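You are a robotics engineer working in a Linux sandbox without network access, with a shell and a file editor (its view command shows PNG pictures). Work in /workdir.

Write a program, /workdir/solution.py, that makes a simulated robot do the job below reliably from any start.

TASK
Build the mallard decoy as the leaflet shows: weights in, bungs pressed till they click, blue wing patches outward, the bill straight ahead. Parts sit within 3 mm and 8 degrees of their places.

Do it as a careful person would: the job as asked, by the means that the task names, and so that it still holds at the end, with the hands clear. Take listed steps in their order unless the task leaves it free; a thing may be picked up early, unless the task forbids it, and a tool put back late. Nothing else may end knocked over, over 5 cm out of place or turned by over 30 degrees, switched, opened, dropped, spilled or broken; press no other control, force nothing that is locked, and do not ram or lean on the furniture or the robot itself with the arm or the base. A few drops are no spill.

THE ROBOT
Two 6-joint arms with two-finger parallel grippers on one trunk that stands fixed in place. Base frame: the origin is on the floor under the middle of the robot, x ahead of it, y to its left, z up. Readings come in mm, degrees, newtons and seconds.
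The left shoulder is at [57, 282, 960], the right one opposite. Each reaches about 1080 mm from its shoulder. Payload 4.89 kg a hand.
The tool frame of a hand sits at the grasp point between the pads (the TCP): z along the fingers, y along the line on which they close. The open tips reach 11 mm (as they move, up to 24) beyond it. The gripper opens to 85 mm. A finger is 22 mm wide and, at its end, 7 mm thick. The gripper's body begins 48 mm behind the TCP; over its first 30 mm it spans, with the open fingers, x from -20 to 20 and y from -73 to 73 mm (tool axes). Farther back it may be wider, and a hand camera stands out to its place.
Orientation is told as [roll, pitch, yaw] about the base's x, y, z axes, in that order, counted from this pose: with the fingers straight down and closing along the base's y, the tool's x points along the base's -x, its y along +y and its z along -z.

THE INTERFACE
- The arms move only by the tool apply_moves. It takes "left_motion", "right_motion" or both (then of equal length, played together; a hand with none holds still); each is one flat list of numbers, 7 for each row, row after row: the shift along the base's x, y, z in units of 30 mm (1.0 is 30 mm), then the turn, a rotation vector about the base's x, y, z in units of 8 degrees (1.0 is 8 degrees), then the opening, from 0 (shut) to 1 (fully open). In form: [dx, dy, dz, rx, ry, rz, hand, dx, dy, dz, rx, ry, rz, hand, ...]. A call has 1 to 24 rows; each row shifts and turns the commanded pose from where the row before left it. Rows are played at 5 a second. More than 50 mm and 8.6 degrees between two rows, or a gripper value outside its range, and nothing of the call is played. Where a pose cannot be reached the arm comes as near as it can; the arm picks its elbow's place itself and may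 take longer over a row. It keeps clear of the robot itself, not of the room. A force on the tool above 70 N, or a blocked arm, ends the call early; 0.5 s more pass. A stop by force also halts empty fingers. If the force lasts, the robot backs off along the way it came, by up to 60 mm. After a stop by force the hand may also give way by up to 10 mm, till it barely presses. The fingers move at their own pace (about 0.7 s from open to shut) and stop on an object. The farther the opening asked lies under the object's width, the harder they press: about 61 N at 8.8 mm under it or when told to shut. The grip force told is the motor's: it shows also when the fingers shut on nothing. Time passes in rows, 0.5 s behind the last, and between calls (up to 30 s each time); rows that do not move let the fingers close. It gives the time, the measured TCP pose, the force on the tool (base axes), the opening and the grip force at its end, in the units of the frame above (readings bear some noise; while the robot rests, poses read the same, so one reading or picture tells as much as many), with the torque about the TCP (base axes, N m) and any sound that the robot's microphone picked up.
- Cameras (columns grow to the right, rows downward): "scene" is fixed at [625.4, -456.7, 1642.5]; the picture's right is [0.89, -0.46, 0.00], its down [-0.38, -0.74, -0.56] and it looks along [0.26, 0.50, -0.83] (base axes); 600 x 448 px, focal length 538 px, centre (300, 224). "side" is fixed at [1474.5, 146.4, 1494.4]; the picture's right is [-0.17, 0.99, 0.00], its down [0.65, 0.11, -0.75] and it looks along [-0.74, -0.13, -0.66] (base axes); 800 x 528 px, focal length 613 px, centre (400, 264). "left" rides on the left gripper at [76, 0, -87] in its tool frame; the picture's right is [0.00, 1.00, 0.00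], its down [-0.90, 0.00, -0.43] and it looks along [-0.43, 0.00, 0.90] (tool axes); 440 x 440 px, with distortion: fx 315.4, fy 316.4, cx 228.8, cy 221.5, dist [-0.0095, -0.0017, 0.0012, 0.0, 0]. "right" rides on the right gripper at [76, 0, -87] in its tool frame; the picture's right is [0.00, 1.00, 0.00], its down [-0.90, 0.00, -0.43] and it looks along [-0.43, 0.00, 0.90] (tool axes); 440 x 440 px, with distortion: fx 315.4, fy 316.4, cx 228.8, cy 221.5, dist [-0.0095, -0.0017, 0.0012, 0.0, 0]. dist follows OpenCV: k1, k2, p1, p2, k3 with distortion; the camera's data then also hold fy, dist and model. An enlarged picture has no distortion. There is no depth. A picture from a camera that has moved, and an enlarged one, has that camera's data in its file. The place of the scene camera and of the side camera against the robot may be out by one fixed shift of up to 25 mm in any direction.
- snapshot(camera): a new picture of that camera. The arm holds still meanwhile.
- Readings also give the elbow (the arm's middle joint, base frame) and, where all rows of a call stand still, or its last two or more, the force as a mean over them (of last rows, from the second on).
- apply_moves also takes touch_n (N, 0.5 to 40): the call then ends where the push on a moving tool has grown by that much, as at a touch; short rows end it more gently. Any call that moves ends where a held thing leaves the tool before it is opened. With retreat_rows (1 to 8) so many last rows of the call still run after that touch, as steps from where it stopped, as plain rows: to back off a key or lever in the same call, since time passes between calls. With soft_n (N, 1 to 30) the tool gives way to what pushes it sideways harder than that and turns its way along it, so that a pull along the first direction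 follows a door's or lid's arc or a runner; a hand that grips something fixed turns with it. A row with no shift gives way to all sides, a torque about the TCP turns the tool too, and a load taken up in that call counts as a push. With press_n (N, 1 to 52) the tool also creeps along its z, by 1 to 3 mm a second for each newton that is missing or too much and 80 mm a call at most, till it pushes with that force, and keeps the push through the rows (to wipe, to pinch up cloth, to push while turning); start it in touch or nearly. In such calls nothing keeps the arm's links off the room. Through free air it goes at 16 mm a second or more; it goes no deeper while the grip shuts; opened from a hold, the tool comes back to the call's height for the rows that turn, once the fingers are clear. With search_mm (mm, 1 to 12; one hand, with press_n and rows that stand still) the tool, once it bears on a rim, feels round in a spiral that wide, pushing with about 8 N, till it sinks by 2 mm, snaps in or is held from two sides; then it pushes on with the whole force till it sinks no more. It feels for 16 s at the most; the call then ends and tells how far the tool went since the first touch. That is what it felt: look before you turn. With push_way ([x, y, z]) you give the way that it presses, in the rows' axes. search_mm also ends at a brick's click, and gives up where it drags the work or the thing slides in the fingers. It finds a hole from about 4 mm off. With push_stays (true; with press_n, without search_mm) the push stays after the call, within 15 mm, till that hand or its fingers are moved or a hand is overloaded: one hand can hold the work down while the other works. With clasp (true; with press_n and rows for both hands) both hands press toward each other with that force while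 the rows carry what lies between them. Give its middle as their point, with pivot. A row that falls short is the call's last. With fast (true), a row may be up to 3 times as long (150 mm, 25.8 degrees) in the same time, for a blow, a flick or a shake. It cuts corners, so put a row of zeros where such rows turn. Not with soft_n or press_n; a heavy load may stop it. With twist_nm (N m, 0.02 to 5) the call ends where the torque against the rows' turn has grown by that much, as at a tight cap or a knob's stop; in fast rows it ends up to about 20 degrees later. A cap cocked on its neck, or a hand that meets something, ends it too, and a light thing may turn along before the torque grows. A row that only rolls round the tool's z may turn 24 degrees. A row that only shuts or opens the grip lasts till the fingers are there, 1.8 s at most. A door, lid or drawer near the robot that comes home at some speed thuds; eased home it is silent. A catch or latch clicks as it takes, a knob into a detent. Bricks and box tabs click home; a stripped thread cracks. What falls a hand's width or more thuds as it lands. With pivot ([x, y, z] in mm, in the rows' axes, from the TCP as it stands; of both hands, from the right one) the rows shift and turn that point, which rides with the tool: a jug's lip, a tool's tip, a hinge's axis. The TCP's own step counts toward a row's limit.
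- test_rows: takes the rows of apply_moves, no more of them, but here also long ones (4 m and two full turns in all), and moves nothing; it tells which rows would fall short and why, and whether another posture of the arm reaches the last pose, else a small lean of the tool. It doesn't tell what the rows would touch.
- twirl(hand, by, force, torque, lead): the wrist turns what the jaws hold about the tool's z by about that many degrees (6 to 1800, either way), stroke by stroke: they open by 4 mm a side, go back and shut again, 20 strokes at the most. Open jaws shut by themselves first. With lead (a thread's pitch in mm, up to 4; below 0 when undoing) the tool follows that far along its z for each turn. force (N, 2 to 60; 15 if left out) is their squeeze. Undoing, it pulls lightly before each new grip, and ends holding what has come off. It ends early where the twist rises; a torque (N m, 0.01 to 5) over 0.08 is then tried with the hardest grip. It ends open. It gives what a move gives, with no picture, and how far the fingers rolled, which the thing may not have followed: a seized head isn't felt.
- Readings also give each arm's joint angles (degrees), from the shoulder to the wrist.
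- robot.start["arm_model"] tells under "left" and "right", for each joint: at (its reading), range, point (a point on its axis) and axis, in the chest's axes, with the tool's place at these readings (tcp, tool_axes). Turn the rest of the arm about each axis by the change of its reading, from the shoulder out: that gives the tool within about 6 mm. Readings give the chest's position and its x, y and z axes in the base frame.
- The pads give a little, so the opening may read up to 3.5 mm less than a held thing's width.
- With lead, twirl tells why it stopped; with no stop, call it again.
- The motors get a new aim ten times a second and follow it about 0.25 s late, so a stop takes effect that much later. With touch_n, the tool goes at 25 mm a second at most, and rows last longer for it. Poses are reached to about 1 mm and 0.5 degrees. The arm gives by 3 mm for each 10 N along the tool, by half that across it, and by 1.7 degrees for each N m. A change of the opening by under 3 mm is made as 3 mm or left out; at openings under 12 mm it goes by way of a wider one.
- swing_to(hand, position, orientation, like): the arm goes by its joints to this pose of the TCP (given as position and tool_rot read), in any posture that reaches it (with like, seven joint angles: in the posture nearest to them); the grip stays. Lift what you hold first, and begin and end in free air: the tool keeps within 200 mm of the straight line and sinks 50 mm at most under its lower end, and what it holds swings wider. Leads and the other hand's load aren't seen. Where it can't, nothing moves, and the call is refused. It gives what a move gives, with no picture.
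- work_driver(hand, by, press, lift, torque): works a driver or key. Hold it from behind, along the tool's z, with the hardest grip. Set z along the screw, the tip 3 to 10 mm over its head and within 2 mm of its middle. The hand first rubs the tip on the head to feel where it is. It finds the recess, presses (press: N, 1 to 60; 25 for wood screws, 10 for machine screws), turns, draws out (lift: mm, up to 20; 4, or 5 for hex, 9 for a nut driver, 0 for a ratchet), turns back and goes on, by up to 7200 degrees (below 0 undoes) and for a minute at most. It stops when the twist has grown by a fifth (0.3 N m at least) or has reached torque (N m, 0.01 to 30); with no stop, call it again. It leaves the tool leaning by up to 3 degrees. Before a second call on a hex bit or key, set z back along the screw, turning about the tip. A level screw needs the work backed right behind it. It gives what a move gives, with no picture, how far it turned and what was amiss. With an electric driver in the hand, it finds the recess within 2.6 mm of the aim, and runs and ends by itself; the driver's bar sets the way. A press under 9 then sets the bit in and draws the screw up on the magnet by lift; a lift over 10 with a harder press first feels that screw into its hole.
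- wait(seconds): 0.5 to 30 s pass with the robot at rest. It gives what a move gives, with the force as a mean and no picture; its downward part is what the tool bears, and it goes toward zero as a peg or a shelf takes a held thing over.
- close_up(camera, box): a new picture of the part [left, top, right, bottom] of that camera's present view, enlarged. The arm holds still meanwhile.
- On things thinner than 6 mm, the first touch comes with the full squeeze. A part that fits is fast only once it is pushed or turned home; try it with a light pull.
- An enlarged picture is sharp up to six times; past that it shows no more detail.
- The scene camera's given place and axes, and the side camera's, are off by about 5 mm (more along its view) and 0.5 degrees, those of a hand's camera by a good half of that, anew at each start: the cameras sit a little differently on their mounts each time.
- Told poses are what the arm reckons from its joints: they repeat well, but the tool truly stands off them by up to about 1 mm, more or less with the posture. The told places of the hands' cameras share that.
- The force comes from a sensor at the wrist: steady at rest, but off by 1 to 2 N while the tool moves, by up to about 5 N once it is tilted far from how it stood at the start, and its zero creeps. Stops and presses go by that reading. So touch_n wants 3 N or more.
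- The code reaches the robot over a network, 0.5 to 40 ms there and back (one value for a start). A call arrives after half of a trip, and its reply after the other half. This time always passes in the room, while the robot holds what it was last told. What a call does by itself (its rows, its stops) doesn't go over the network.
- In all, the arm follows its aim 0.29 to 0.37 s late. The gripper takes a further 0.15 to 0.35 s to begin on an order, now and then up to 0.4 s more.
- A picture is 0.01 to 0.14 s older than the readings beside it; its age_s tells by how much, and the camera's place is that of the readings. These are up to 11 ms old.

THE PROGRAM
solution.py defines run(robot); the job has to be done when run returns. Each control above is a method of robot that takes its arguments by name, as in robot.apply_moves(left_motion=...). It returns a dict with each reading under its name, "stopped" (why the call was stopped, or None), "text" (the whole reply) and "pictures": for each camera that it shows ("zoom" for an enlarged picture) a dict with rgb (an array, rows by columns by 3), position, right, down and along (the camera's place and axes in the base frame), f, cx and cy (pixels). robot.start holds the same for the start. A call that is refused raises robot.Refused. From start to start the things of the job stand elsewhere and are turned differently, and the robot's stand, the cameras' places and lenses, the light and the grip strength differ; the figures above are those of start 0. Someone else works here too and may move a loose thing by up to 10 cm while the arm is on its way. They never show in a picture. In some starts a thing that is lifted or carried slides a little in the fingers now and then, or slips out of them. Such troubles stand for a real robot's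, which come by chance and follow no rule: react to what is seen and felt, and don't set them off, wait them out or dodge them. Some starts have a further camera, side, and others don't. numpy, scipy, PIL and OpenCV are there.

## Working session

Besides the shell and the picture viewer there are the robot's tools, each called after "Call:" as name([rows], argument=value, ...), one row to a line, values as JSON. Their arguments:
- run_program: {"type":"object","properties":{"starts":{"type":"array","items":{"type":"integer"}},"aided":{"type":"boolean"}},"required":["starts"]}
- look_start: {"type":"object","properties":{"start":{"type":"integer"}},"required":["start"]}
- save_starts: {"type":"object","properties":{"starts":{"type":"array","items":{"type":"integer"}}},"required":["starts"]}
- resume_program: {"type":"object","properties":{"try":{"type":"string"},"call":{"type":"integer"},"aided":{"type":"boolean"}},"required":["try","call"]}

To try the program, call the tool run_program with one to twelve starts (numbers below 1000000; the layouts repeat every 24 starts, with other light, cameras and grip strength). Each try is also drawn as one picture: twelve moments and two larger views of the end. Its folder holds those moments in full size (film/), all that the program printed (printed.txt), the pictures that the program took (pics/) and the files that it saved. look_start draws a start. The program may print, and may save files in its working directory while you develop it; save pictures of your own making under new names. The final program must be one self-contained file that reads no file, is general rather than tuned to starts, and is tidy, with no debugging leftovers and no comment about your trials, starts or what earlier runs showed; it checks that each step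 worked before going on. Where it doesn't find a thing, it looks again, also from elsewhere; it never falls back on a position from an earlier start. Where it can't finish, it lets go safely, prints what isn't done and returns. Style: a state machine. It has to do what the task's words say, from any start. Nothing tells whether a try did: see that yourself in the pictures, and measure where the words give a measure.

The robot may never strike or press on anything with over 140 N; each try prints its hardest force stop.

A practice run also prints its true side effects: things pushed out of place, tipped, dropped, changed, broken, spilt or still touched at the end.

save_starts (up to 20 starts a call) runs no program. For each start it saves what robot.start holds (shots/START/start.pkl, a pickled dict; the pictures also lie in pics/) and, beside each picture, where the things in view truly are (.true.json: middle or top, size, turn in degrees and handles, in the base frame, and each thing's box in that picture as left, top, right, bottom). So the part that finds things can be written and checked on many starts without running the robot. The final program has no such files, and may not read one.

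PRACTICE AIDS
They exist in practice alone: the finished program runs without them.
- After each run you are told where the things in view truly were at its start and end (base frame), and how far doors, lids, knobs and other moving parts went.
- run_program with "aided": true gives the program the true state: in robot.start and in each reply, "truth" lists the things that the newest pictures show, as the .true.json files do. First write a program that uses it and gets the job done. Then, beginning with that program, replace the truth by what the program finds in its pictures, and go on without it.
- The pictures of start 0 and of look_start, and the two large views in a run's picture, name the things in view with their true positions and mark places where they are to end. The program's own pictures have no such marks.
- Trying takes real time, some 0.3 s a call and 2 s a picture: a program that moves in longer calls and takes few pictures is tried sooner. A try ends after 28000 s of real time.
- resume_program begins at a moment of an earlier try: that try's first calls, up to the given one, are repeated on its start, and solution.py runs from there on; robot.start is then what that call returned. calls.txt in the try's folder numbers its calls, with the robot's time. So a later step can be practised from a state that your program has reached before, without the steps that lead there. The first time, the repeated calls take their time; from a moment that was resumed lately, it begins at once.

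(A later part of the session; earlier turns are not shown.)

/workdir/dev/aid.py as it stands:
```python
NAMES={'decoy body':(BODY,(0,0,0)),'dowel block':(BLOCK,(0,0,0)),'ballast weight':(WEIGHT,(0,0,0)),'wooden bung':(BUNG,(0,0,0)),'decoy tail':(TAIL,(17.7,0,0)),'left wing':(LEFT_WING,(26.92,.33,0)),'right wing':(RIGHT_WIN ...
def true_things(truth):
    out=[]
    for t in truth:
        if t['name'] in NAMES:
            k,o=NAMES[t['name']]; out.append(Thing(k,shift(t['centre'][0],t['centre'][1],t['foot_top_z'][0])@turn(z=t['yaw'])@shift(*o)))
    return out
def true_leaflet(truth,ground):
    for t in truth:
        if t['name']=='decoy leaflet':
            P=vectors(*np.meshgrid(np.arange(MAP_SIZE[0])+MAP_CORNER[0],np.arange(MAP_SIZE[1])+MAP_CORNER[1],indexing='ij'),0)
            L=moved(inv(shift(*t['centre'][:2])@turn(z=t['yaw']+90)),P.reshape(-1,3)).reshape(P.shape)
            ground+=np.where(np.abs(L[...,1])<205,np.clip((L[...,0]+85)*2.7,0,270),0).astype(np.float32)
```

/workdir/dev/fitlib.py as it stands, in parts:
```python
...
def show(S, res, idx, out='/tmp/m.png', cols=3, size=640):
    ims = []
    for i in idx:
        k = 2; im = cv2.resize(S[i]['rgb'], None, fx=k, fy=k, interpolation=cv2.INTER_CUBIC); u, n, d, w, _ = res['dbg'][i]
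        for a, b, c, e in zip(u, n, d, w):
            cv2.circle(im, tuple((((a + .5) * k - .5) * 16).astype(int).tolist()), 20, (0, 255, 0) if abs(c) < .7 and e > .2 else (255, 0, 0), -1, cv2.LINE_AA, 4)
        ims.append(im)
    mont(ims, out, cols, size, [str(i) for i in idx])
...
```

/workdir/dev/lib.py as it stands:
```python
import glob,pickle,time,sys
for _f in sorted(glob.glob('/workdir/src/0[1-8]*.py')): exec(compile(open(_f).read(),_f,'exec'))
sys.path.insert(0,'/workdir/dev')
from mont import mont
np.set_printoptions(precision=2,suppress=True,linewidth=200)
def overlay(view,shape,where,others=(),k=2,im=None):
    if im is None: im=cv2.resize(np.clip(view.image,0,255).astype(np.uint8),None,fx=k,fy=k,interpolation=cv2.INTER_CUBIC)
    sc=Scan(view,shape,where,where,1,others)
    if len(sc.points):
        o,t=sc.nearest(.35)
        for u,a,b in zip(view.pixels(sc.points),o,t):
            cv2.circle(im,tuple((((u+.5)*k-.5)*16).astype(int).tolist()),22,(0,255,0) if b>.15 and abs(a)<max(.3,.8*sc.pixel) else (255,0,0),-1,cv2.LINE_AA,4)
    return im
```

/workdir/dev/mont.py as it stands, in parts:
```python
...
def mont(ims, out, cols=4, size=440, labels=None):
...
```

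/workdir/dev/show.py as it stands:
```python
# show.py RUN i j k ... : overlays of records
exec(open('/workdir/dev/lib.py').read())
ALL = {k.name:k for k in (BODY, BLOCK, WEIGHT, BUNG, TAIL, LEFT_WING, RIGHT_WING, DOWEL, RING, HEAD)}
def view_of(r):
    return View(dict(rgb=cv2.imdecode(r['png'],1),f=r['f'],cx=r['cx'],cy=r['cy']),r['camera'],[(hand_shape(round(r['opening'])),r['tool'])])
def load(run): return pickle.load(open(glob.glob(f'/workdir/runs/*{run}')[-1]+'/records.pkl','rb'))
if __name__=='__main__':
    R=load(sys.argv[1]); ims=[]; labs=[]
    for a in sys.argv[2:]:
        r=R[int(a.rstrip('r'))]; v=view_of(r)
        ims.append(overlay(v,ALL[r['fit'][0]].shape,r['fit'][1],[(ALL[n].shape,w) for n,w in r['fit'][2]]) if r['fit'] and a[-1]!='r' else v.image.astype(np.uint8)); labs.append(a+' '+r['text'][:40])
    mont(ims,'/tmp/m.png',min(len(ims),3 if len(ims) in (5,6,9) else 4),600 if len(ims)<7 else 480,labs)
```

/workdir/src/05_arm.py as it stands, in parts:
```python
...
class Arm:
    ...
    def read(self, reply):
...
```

```bash
cd /workdir; OMP_NUM_THREADS=1 python3 - <<'E'
exec(open('/workdir/dev/show.py').read().split("if __name__")[0])
ims=[];labs=[]
for run,i in (('015_start30',8),('015_start31',8),('015_start32',7),('015_start32',11),('015_start34',11),('015_start36',10),('015_start37',7),('015_start39',8),('015_start40',11),('015_start41',10),('015_start42',11),('015_start43',8)):
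    r=load(run)[i]; v=view_of(r)
    ims.append(v.image.astype(np.uint8)); labs.append(f'{run} {i}')
mont(ims,'/tmp/m.png',4,500,labs)
E
```

```text
(no output)
```

View /tmp/m.png

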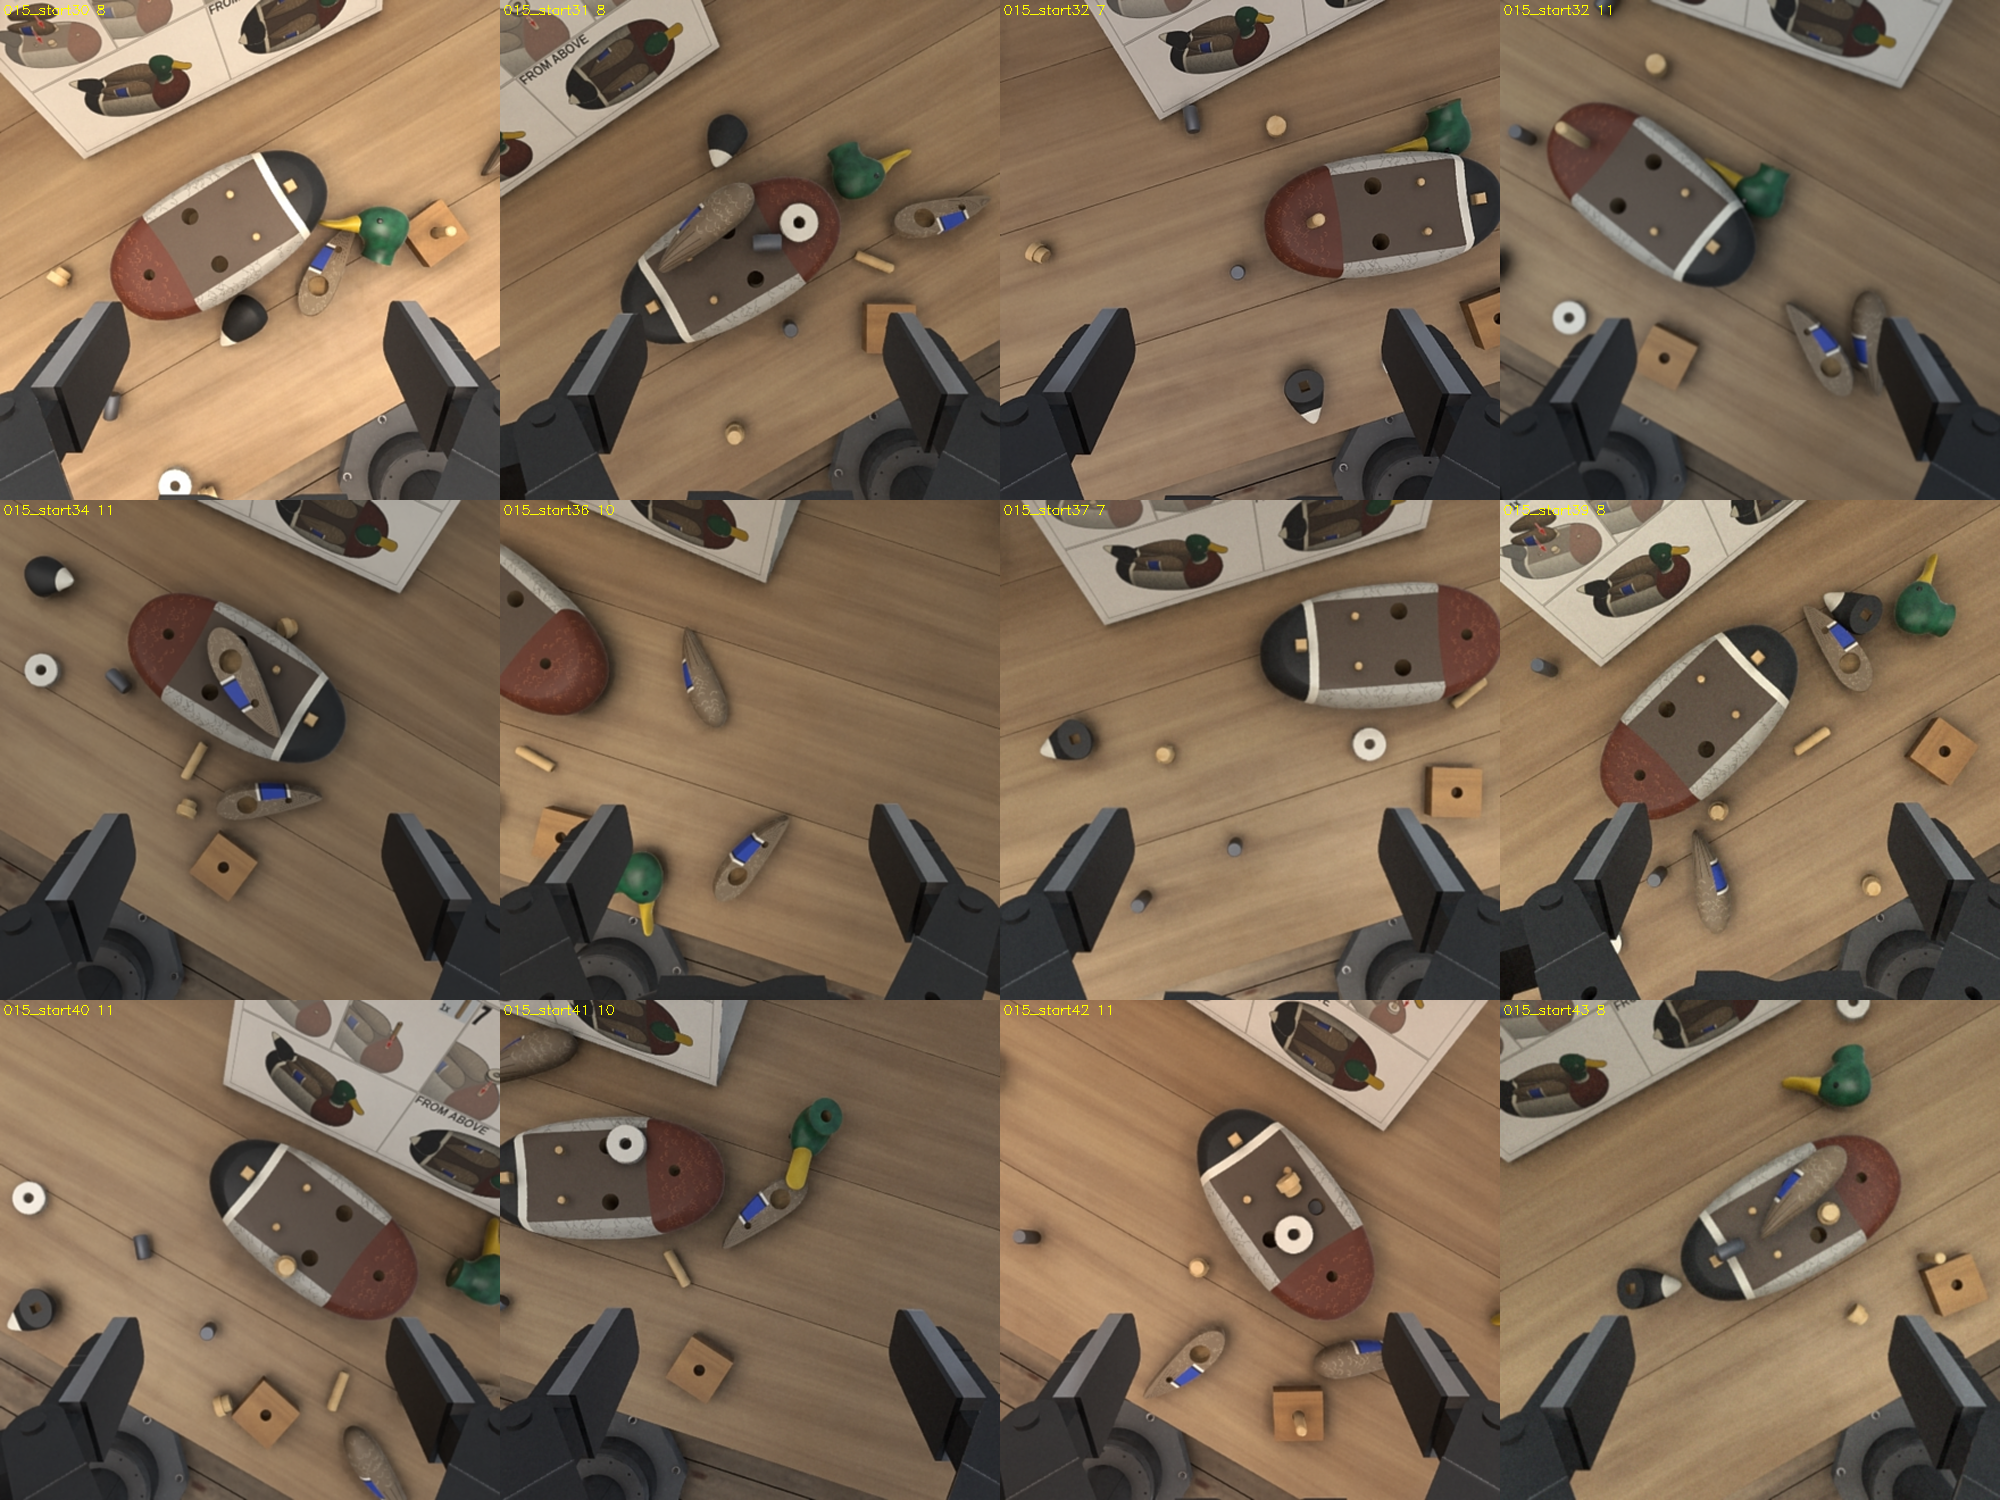

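View /workdir/runs/015_start39/film.png

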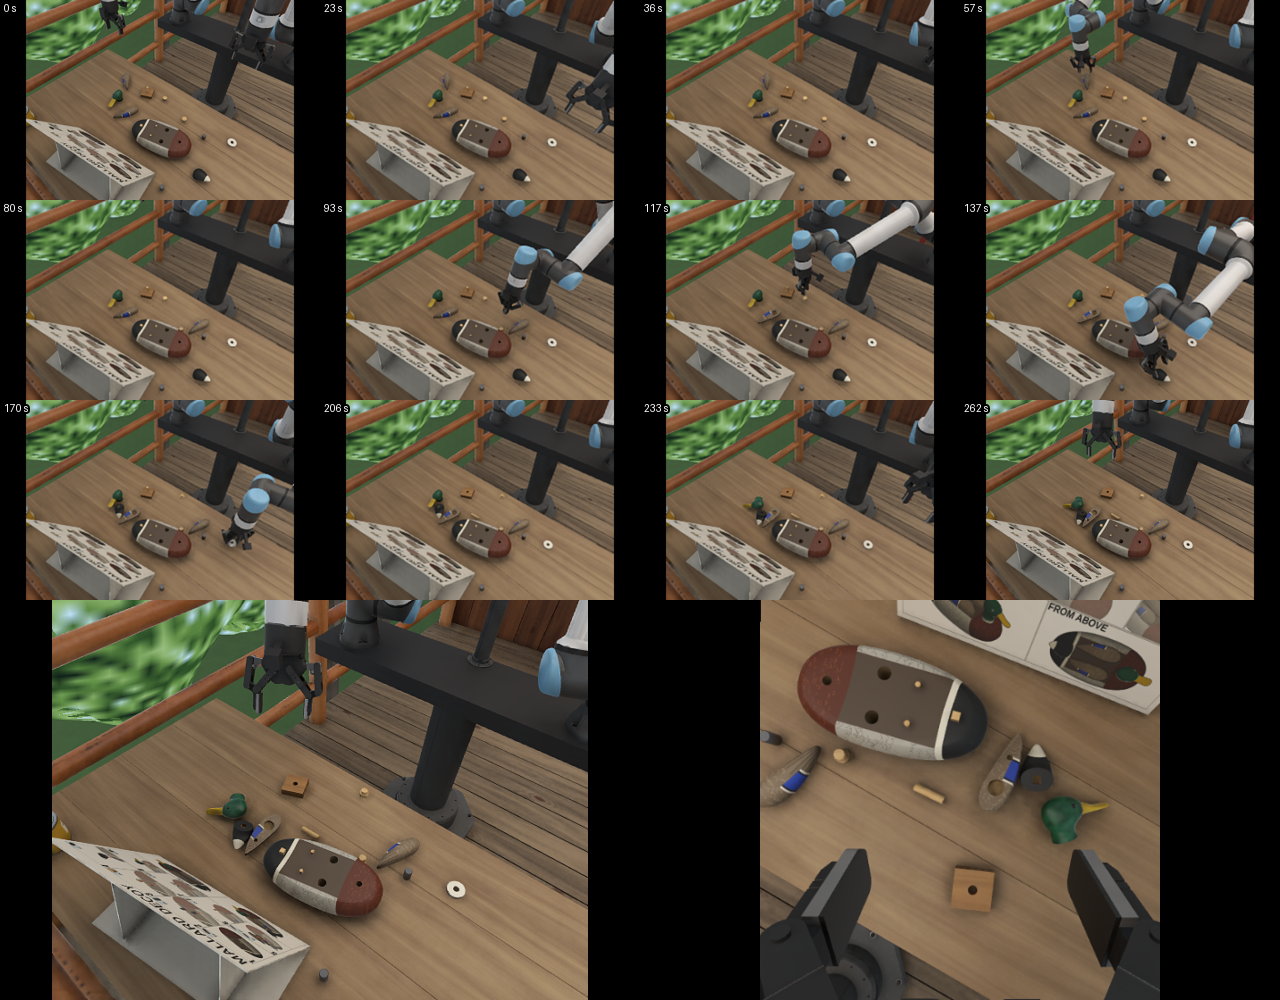

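```bash
cd /workdir; ls -la . src dev runs; wc -l src/*; cat dev/build.sh; cat src/00* src/01* src/02_*
```

```text
.:
total 104
drwxr-xr-x  8 agent agent  4096 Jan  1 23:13 .
drwxr-xr-x 22 root  root   4096 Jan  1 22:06 ..
drwxr-xr-x  2 agent agent  4096 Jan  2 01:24 dev
drwxr-xr-x  2 agent agent  4096 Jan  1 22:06 pics
drwxr-xr-x 36 agent agent  4096 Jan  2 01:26 runs
drwxr-xr-x 22 agent agent  4096 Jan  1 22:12 shots
-rw-r--r--  1 agent agent 71750 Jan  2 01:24 solution.py
drwxr-xr-x  2 agent agent  4096 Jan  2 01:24 src
drwxr-xr-x  3 agent agent  4096 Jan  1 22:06 start0

dev:
total 7096
drwxr-xr-x 2 agent agent    4096 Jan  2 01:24 .
drwxr-xr-x 8 agent agent    4096 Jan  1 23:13 ..
-rw-r--r-- 1 agent agent     990 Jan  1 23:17 aid.py
-rw-r--r-- 1 agent agent    7022 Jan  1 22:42 base.py
-rw-r--r-- 1 agent agent 2624170 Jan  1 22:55 body.res
-rw-r--r-- 1 agent agent 2628714 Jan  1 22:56 body2.res
-rwxr-xr-x 1 agent agent     243 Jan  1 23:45 build.sh
-rw-r--r-- 1 agent agent    1547 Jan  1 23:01 common3.py
-rw-r--r-- 1 agent agent    1079 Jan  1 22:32 e1.py
-rw-r--r-- 1 agent agent    1924 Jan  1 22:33 e2.py
-rw-r--r-- 1 agent agent    1388 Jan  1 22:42 e3.py
-rw-r--r-- 1 agent agent    1352 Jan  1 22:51 e4.py
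-rw-r--r-- 1 agent agent    2483 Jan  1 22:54 fbody.py
-rw-r--r-- 1 agent agent     682 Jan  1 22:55 fbody2.py
-rw-r--r-- 1 agent agent    2163 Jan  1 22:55 ffing.py
-rw-r--r-- 1 agent agent    2045 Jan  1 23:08 fhead.py
-rw-r--r-- 1 agent agent  371004 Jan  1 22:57 fing.res
-rw-r--r-- 1 agent agent    9619 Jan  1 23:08 fitlib.py
-rw-r--r-- 1 agent agent    1854 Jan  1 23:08 fround.py
-rw-r--r-- 1 agent agent    2030 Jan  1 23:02 ftail.py
-rw-r--r-- 1 agent agent     962 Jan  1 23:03 ftail2.py
-rw-r--r-- 1 agent agent    2617 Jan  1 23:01 fwing.py
-rw-r--r-- 1 agent agent  354074 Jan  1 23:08 head.res
-rw-r--r-- 1 agent agent    4113 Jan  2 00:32 hooks.py
-rw-r--r-- 1 agent agent     740 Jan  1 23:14 lib.py
-rw-r--r-- 1 agent agent     501 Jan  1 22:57 m9.res
-rw-r--r-- 1 agent agent     832 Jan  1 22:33 mont.py
-rwxr-xr-x 1 agent agent     296 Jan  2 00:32 resume.sh
-rw-r--r-- 1 agent agent     890 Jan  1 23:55 show.py
-rw-r--r-- 1 agent agent  292210 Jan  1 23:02 tail.res
-rw-r--r-- 1 agent agent  233570 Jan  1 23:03 tail2.res
-rw-r--r-- 1 agent agent     330 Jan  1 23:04 truth.py
-rw-r--r-- 1 agent agent    1508 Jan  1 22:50 vz.py
-rw-r--r-- 1 agent agent  612106 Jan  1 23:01 wing.res
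-rw-r--r-- 1 agent agent     840 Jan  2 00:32 x1.py
-rw-r--r-- 1 agent agent    2315 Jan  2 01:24 x2.py

runs:
total 144
drwxr-xr-x 36 agent agent 4096 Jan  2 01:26 .
drwxr-xr-x  8 agent agent 4096 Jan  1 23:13 ..
drwxr-xr-x  4 agent agent 4096 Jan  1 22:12 002_start0
drwxr-xr-x  3 agent agent 4096 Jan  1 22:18 003_start15
drwxr-xr-x  4 agent agent 4096 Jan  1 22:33 004_start0
drwxr-xr-x  4 agent agent 4096 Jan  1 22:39 005_start9
drwxr-xr-x  4 agent agent 4096 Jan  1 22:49 006_start9
drwxr-xr-x  4 agent agent 4096 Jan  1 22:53 007_start0
drwxr-xr-x  4 agent agent 4096 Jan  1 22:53 007_start12
drwxr-xr-x  4 agent agent 4096 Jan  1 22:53 007_start2
drwxr-xr-x  4 agent agent 4096 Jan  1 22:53 007_start3
drwxr-xr-x  4 agent agent 4096 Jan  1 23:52 008_start5
drwxr-xr-x  4 agent agent 4096 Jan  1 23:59 009_start5
drwxr-xr-x  4 agent agent 4096 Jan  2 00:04 010_start5
drwxr-xr-x  4 agent agent 4096 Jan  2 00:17 011_start5
drwxr-xr-x  4 agent agent 4096 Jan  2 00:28 012_start14
drwxr-xr-x  4 agent agent 4096 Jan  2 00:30 012_start4
drwxr-xr-x  4 agent agent 4096 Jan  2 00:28 012_start5
drwxr-xr-x  4 agent agent 4096 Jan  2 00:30 012_start9
drwxr-xr-x  4 agent agent 4096 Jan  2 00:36 013_start4
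drwxr-xr-x  4 agent agent 4096 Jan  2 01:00 014_start0
drwxr-xr-x  4 agent agent 4096 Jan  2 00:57 014_start1
drwxr-xr-x  4 agent agent 4096 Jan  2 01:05 014_start2
drwxr-xr-x  4 agent agent 4096 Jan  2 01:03 014_start3
drwxr-xr-x  4 agent agent 4096 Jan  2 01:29 015_start30
drwxr-xr-x  4 agent agent 4096 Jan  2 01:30 015_start31
drwxr-xr-x  4 agent agent 4096 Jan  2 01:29 015_start32
drwxr-xr-x  4 agent agent 4096 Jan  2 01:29 015_start34
drwxr-xr-x  4 agent agent 4096 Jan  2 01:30 015_start35
drwxr-xr-x  4 agent agent 4096 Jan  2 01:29 015_start36
drwxr-xr-x  4 agent agent 4096 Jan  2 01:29 015_start37
drwxr-xr-x  4 agent agent 4096 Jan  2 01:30 015_start39
drwxr-xr-x  4 agent agent 4096 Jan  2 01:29 015_start40
drwxr-xr-x  4 agent agent 4096 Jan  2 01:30 015_start41
drwxr-xr-x  4 agent agent 4096 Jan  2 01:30 015_start42
drwxr-xr-x  4 agent agent 4096 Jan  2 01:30 015_start43

src:
total 80
drwxr-xr-x 2 agent agent  4096 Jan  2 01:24 .
drwxr-xr-x 8 agent agent  4096 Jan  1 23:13 ..
-rw-r--r-- 1 agent agent  2483 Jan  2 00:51 01_geometry.py
-rw-r--r-- 1 agent agent 14144 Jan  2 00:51 02_shapes.py
-rw-r--r-- 1 agent agent  3315 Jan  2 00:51 02b_job.py
-rw-r--r-- 1 agent agent  6986 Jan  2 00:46 03_vision.py
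-rw-r--r-- 1 agent agent  9841 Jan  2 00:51 05_arm.py
-rw-r--r-- 1 agent agent 12225 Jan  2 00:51 06_planner.py
-rw-r--r-- 1 agent agent 15338 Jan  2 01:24 07_machine.py
   83 src/01_geometry.py
  299 src/02_shapes.py
   81 src/02b_job.py
  139 src/03_vision.py
  179 src/05_arm.py
  256 src/06_planner.py
  323 src/07_machine.py
 1360 total
#!/bin/bash
cd /workdir
if [ "$1" = final ]; then cat src/0*.py | grep -v '# dev$' > solution.py; else cat src/0*.py dev/aid.py dev/hooks.py $2 > solution.py; fi
python3 -c "compile(open('solution.py').read(),'s','exec')" && wc -l solution.py
"""Builds the mallard decoy.

A state machine takes the parts in the leaflet's order.  Things are found by their colours and
measured by fitting their outlines to the pictures of the hand cameras.  Every grasp is chosen so
that the arm reaches both the part and its seat without touching anything else.

Lengths are in mm, angles in degrees, forces in N; poses are 4 x 4 matrices.
"""
from collections import Counter
from dataclasses import dataclass
from enum import Enum, auto
from functools import lru_cache
from itertools import product

import cv2
import numpy as np
from numpy.linalg import inv, norm
from numpy.polynomial.polynomial import polyval
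from scipy.interpolate import CubicSpline
from scipy.spatial import ConvexHull
from scipy.spatial.transform import Rotation


# ---------------------------------------------------------------------------------- poses

def pose(rotation, position=(0, 0, 0)):
    result = np.eye(4)
    result[:3, :3], result[:3, 3] = rotation, position
    return result


def shift(x=0.0, y=0.0, z=0.0):
    return pose(np.eye(3), (x, y, z))


def turn(x=0.0, y=0.0, z=0.0):
    """Turns about x, then about y, then about z."""
    return pose(Rotation.from_euler("xyz", (x, y, z), degrees=True).as_matrix())


def twist(values):
    """The pose for a shift and a rotation vector."""
    return pose(Rotation.from_rotvec(values[3:], degrees=True).as_matrix(), values[:3])


def untwist(frame):
    return np.r_[frame[:3, 3], Rotation.from_matrix(frame[:3, :3]).as_rotvec(degrees=True)]


def moved(frame, points):
    """Points in a frame, or in each of a stack of frames, as seen from outside."""
    offset = frame[:3, 3] if frame.ndim == 2 else frame[..., None, :3, 3]
    return np.asarray(points, float) @ np.swapaxes(frame[..., :3, :3], -1, -2) + offset


def mean_pose(frames):
    frames = np.array(frames)
    return pose(Rotation.from_matrix(frames[:, :3, :3]).mean().as_matrix(), frames[:, :3, 3].mean(0))


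def apart(a, b):
    """The distance and the angle between two poses."""
    step = untwist(inv(a) @ b)
    return norm(step[:3]), norm(step[3:])


def heading(frame):
    return np.degrees(np.arctan2(frame[1, 0], frame[0, 0]))


def tilt(frame):
    return np.degrees(np.arccos(np.clip(frame[..., 2, 2], -1, 1)))


def unit(vectors):
    return vectors / (norm(vectors, axis=-1, keepdims=True) + 1e-12)


def vectors(x, y, z):
    return np.stack(np.broadcast_arrays(x, y, z), -1).astype(float)


FINGERS_DOWN = turn(y=180)


# ---------------------------------------------------------------------------------- shapes
# A solid is a nearly convex stack of rings: an array of (rings, points in a ring, 3).

def smooth(rows, times=3):
    steps = np.arange((len(rows) - 1) * times + 1) / times
    return CubicSpline(np.arange(len(rows)), rows)(steps)


def around(count):
    angles = np.arange(count) * 2 * np.pi / count
    return np.cos(angles), np.sin(angles)


def loft(rows, count=64, power=1.0):
    """Level ellipses, each given as (z, front x, back x, half width)."""
    z, front, back, half = np.transpose(rows)[..., None]
    cos, sin = (np.sign(v) * np.abs(v) ** power for v in around(count))
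    return vectors((front + back) / 2 + (front - back) / 2 * cos, half * sin, z)


def lathe(profile, x=0.0, y=0.0, count=40):
    """Level circles, each given as (radius, z)."""
    return loft([(z, r, -r, r) for r, z in profile], count) + (x, y, 0)


def rod(radius, length, chamfer):
    return lathe([(radius - chamfer, 0), (radius, chamfer), (radius, length - chamfer),
                  (radius - chamfer, length)])


def prism(rows):
    """Level rectangles, each given as (z, least x, most x, least y, most y)."""
    return np.array([[(x0, y0, z), (x1, y0, z), (x1, y1, z), (x0, y1, z)]
                     for z, x0, x1, y0, y1 in rows], float)


def closed(ring):
    return np.r_[ring, ring[:1]]


def circle(radius, z, x=0.0, y=0.0):
    return closed(lathe([(radius, z)], x, y)[0])


def facets(solid):
    """The four corners of each facet, the two lids included."""
    lids = solid[[0, -1]].mean(1, keepdims=True) + 0 * solid[:1]
    rings = np.r_[lids[:1], solid, lids[1:]]
    beside = np.roll(rings, -1, 1)
    return np.stack([rings[:-1], beside[:-1], beside[1:], rings[1:]])


def outward(corners):
    normals = unit(np.cross(corners[2] - corners[0], corners[3] - corners[1]))
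    middles = corners.mean(0)
    return normals * np.sign(np.sum(normals * (middles - middles.mean((0, 1)))))


def bounding_planes(solid):
    planes = ConvexHull(solid.reshape(-1, 3), qhull_options="QJ").equations
    return planes[np.unique(np.round(planes[:, :3] * 12), axis=0, return_index=True)[1]]


def screened(planes, eye, points, slack):
    """Which points a convex solid, shrunk by the slack, hides from the eye."""
    rates = (points - eye) @ planes[:, :3].T
    cuts = -(planes[:, :3] @ eye + planes[:, 3] + slack) / np.where(rates == 0, 1e-12, rates)
    enters = np.where(rates < 0, cuts, 0).max(1)
    return enters < np.minimum(np.where(rates >= 0, cuts, 1).min(1), 1)


def skin(solid, spacing):
    """Evenly spread points on a solid, with their normals."""
    corners = facets(solid)
    points, normals = [], []
    for (a, b, c, d), normal in zip(corners.swapaxes(0, 1), outward(corners)):
        across, along = (int(max(norm(p, axis=1).max(), norm(q, axis=1).max()) / spacing * 1.5) + 2
                         for p, q in ((b - a, c - d), (d - a, c - b)))
        u = np.linspace(0, 1, across)[:, None, None, None]
        v = np.linspace(0, 1, along)[:, None, None]
        spread = (a + (b - a) * u) * (1 - v) + (d + (c - d) * u) * v
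        points.append(spread.reshape(-1, 3))
        normals.append((normal + 0 * spread).reshape(-1, 3))
    points, normals = np.concatenate(points), np.concatenate(normals)
    keep = np.unique(np.round(points / spacing), axis=0, return_index=True)[1]
    return points[keep], normals[keep]


class Shape:
    """Solids with the creases and paint borders that show on them, and the mouths of their bores."""

    def __init__(self, solids, lines=(), paint=None, slack=0.15, spacing=2.0, mouths=()):
        self.solids, self.lines, self.slack, self.mouths = solids, list(lines), slack, mouths
        self.sizes = np.array([norm(np.ptp(each.reshape(-1, 3), axis=0)) for each in solids + self.lines])
        self.hulls = [bounding_planes(solid) for solid in solids]
        self.facets = [(corners.mean(0), outward(corners)) for corners in map(facets, solids)]
        skins = [skin(solid, spacing) for solid in solids]
        self.points, self.normals = (np.concatenate(each) for each in zip(*skins))
        self.colours = paint(*self.points.T) if paint else None
        self.middle = (self.points.min(0) + self.points.max(0)) / 2
        self.radius = norm(self.points - self.middle, axis=1).max()

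    def hides(self, eye, points, slack):
        hidden = np.any([screened(hull, eye, points, slack) for hull in self.hulls], 0)
        for middle, radius in self.mouths:
            crossing = eye + (points - eye) * (middle[2] - eye[2]) / (points[:, 2:] - eye[2])
            hidden &= norm(crossing - middle, axis=1) > radius
        return hidden

    def edges(self, eye, pixel):
        """Points on the outlines and lines that the eye sees, with their directions.  They lie
        closer on small features."""
        pieces = []
        for solid, (middles, normals) in zip(self.solids, self.facets):
            facing = np.sum(normals * (eye - middles), -1) > 0
            rim = facing[1:] != facing[:-1]
            rib = (facing != np.roll(facing, 1, 1))[1:-1]
            pieces.append((np.r_[solid[rim], solid[:-1][rib]],
                           np.r_[np.roll(solid, -1, 1)[rim], solid[1:][rib]]))
        pieces += [(line[:-1], line[1:]) for line in self.lines]
        starts, ends = (np.concatenate(each) for each in zip(*pieces))
        owners = np.repeat(np.arange(len(pieces)), [len(piece[0]) for piece in pieces])
        spacing = np.maximum(np.minimum(self.sizes[owners] / 55, 2.5), 2.5 * pixel)
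        steps = ends - starts
        lengths = norm(np.cross(steps, unit(starts - eye)), axis=1) / spacing + 1e-9
        total = np.cumsum(lengths)
        marks = np.arange(0.5, total[-1])
        which = np.searchsorted(total, marks)
        points = ends[which] - steps[which] * ((total[which] - marks) / lengths[which])[:, None]
        seen = np.ones(len(points), bool)
        for index, hull in enumerate(self.hulls):
            seen &= (owners[which] == index) | ~screened(hull, eye, points, self.slack)
        return points[seen], steps[which][seen]


# Each part has its origin on its underside, in the socket or the axis that locates it, and its x
# toward the decoy's front.  The body has its origin on the table under its middle.

DECK = 60.9
BORES = ((15, 31), (15, -31))
WING_PEGS = ((-35, 27), (-35, -27))
NECK_X, TAIL_X = 87, -95
WHITE, BLACK, GREY, RED, GREEN, YELLOW, BLUE, BROWN, DARK_BROWN, PALE_WOOD, OAK = range(11)


def plain(colour):
    return lambda x, y, z: np.full(len(x), colour)


def body_shape():
    rows = [(0.9, 117.4, -116.85, 59.75), (8.9, 129.6, -129.5, 64.85), (18.9, 136.7, -137.2, 68.7),
            (30.9, 138.85, -139.8, 69.85), (42.9, 136.8, -137.3, 68.85), (53.9, 129.1, -128.35, 64.7),
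            (DECK, 118.95, -117.45, 58.8)]
    hull = loft(smooth(rows), 72, 0.85)
    hull[..., 1] *= 1 + 0.045 * hull[..., 0] / 140
    pegs = [lathe([(4, DECK), (4, DECK + 7.05), (3.25, DECK + 7.8)], *at, 20) for at in WING_PEGS]
    pegs.append(prism([(DECK + z, TAIL_X - h, TAIL_X + h, -h, h)
                       for z, h in ((0, 5.55), (9.2, 5.55), (10.2, 4.55))]))
    lines = [circle(9.38, DECK, *at) for at in BORES] + [circle(6.25, DECK, NECK_X)]
    lines += [vectors([-40, 50], y, DECK) for y in (48.95, -48.95)]
    for x, bow, half in ((-86, -2.65, 33), (-76, -2.8, 38), (56.45, 2.85, 46)):
        y = np.linspace(-half, half, 13)
        lines.append(vectors(x + bow * (y / 49) ** 2, y, DECK))

    def paint(x, y, z):
        return np.select([z > DECK + 1, x > 58, x < -87, x < -77, np.abs(y) > 49],
                         [PALE_WOOD, RED, BLACK, WHITE, WHITE], DARK_BROWN)

    return Shape([hull] + pegs, lines, paint, 0.3, 3, [(np.r_[at, DECK], 8.3) for at in BORES])


def wing_shape(side):
    """The left wing for side 1, the right one for side -1."""
    cos, sin = around(64)
    x = 65 * cos
    y = polyval(cos, (-0.63, 4.07, -4.32, 1.0)) + sin * polyval(cos, (18.96, 8.16, 1.5, 0.85, -2.29))
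    dome = [(8.85, 1, 1, 0), (14.2, 0.971, 0.965, 0.57), (19.6, 0.842, 0.839, 4.15),
            (23.53, 0.646, 0.63, 9.24), (25.86, 0.419, 0.408, 14.2), (26.75, 0.229, 0.1, 13.2)]
    z, length, width, ahead = np.r_[[(0, 0.989, 0.983, 0)], smooth(dome, 2)].T[..., None]
    solid = vectors(x * length + ahead - 26.92, y * width - 0.33, z)

    def patch_border(at):
        return 10.8 + 0.094 * at

    def bar(at):
        """A line across the patch, from the wing's foot to the patch's upper border."""
        cut = np.array([(at, np.interp(at, ring[32::-1, 0], ring[32::-1, 1]), ring[0, 2])
                        for ring in solid])
        top = np.interp(-patch_border(at), -cut[1:, 1], cut[1:, 2])
        return np.r_[cut[cut[:, 2] < top], [(at, patch_border(at), top)]]

    lines = [bar(at) for at in (-53.11, -49.84, -17.35, -13.86)]
    lines.append(np.array([bar(at)[-1] for at in np.linspace(-53.11, -13.86, 7)]))

    def paint(x, y, z):
        outside = (y * side < patch_border(x)) | (x < -53.1) | (x > -13.9)
        return np.select([outside, (x < -49.8) | (x > -17.4)], [BROWN, WHITE], BLUE)

    return Shape([solid * (1, side, 1)], [line * (1, side, 1) for line in lines], paint, slack=0.6)


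def tail_shape():
    rows = [(0, 17.45, -17.55, 24), (6, 17.35, -20.2, 24.95), (12, 17.55, -28.35, 24.45),
            (18, 15.2, -39, 21.95), (23, 6.6, -45.35, 17.7), (27, -3.55, -51.65, 12.45),
            (29.5, -21.85, -52.8, 8.15), (31, -45.1, -53, 3.25)]
    angles = np.linspace(-np.pi / 2, np.pi / 2, 25)
    cos, sin = np.cos(angles), np.sin(angles)
    border = vectors(-34.94 + 2 * cos ** 2, 14.26 * sin, 22.18 + 9 * cos)
    return Shape([loft(smooth(rows))], [border], lambda x, y, z: np.where(x < -34, WHITE, BLACK), 0.9)


def head_shape():
    skull = [(10, 13.5, -15.1, 15.05), (17, 23.3, -17.6, 17.85), (25, 34.2, -21.4, 21.4),
             (33, 40.2, -22.9, 22.2), (42, 40.4, -22.9, 21.3), (51, 35.2, -20.95, 17.95),
             (58, 25.85, -15.85, 12.95), (62, 16.4, -8.35, 7), (63.7, 7.6, 0.1, 0.3)]
    bill = [(36, 34.15, 11.25, 10.45), (47, 30.85, 11.1, 8.05), (58, 26.6, 11.5, 5),
            (68, 24.35, 11.75, 3.85), (75, 23.2, 11.2, 3.3), (80, 22.5, 7.95, 3.1),
            (82.25, 22.15, 4.4, 2.1), (82.95, 22.1, 1.65, 0.65)]
    x, z, wide, high = smooth(bill).T[..., None]
    cos, sin = around(32)
    eye = [(3.46 * np.cos(a), 45.93 + 3.46 * np.sin(a)) for a in np.radians([-80, -40, 0, 40, 80])]
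    solids = [loft(smooth(skull)), lathe([(19.5, 0), (18.1, 9.7), (17, 22)]),
              vectors(x, wide * cos, z + high * sin), lathe(eye, 20, 17.7, 12), lathe(eye, 20, -17.7, 12)]
    return Shape(solids, (), lambda x, y, z: np.where(x > 41, YELLOW, GREEN), 0.3)


def weight_shape():
    return Shape([rod(8.8, 30, 1.15)], [circle(7.6, 30), circle(7.6, 0)], plain(GREY), spacing=1.5)


def bung_shape():
    solids = [lathe([(12, 9), (12, 17.5), (10.5, 19)]), lathe([(8, 0), (9.1, 1.15), (9.1, 10)])]
    return Shape(solids, [circle(10.5, 19), circle(12, 17.5)], plain(PALE_WOOD), spacing=1.5)


def dowel_shape():
    lines = [circle(4.6, 50), circle(6, 48.6), circle(4.6, 0), circle(6, 1.4)]
    return Shape([rod(6, 50, 1.4)], lines, plain(PALE_WOOD), spacing=1.5)


def ring_shape():
    lines = [circle(radius, z) for radius in (19.5, 7.4) for z in (0, 9)] + [circle(20.5, 8)]
    return Shape([rod(20.5, 9, 1)], lines, lambda x, y, z: np.where(np.hypot(x, y) > 7, WHITE, DARK_BROWN))


def block_shape():
    solid = prism([(z, -30, 30, -30, 30) for z in (0, 20)])
    return Shape([solid], [closed(solid[1])], plain(OAK))


def finger_tip(opening):
    """How far the finger tips reach beyond the TCP."""
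    shut = 1 - opening / 85
    return np.sqrt(57.15 ** 2 - (opening / 2 - 5.34) ** 2) - 31.99 - 0.51 * shut + 0.12 * shut ** 2


def pad_outline(opening):
    """The x and z of a finger pad's rim, from one upper corner round the tip to the other."""
    arc = np.radians(np.linspace(0, 90, 7))
    half = np.r_[[(10.98, -37.46)], np.c_[6.08 + 4.9 * np.cos(arc), 4.9 * np.sin(arc) - 4.9]]
    return np.r_[half, half[::-1] * (-1, 1)] + (0, finger_tip(opening))


def pads_shape(opening):
    """The edges of the finger pads that face the hand's camera, in the tool frame."""
    x, z = pad_outline(opening).T
    inner = opening / 2 + 0.14 - 0.17 * (1 - opening / 85)
    first = 3 if opening > 20 else 9
    lines = [vectors(x[first:], inner, z[first:]), vectors(x[3], [inner, inner + 6.62], z[3]),
             vectors(x[0], [inner + 1.56, inner + 6.62], z[0]), vectors(-x[0], [inner, inner + 3], z[0])]
    lines += [vectors(x[0], inner + depth, [z[0], z.max() - 4]) for depth in (1.56, 6.62)]
    palm = prism([(depth, -5, 5, -5, 5) for depth in (-200, -190)])
    return Shape([palm], [line * (1, side, 1) for line in lines for side in (1, -1)], spacing=10)


@lru_cache(maxsize=None)
def hand_shape(opening, sweep=0):
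    """The gripper in its tool frame, with the room that the fingers need to open by the sweep."""
    inner, outer, tip = opening / 2, (opening + sweep) / 2, finger_tip(opening)
    x, z = pad_outline(opening).T
    finger = [np.array([vectors(x, y, z) for y in (inner, outer + 6.7)]),
              prism([(depth, -7.5, 7.5, inner + 6, outer + 13.5) for depth in (tip - 41, tip - 6)]),
              prism([(tip - 38, -14, 14, inner, outer + 14), (tip - 45, -14, 14, inner - 1, outer + 28),
                     (tip - 49, -14, 14, inner - 2, outer + 32), (-72, -20, 20, 8, 73),
                     (-110, -20, 20, 8, 73)])]
    palm = [prism([(-48, -20, 20, -35, 35), (-78, -20, 20, -40, 40)]),
            lathe([(42, -78), (45, -200)], count=12),
            prism([(depth, -68, -38, -25, 25) for depth in (-88, -152)])]
    return Shape([solid * (1, side, 1) for solid in finger for side in (1, -1)] + palm, spacing=5)


CAMERA_HOUSING = Shape([np.array([vectors([58, 94, 110, 74], y, [-94, -77, -111, -129])
                                  for y in (-20, 20)])], spacing=5)


def hand_points(opening, sweep=0):
    return np.r_[hand_shape(round(opening), sweep).points, CAMERA_HOUSING.points]cat: 'src/00*': No such file or directory
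```

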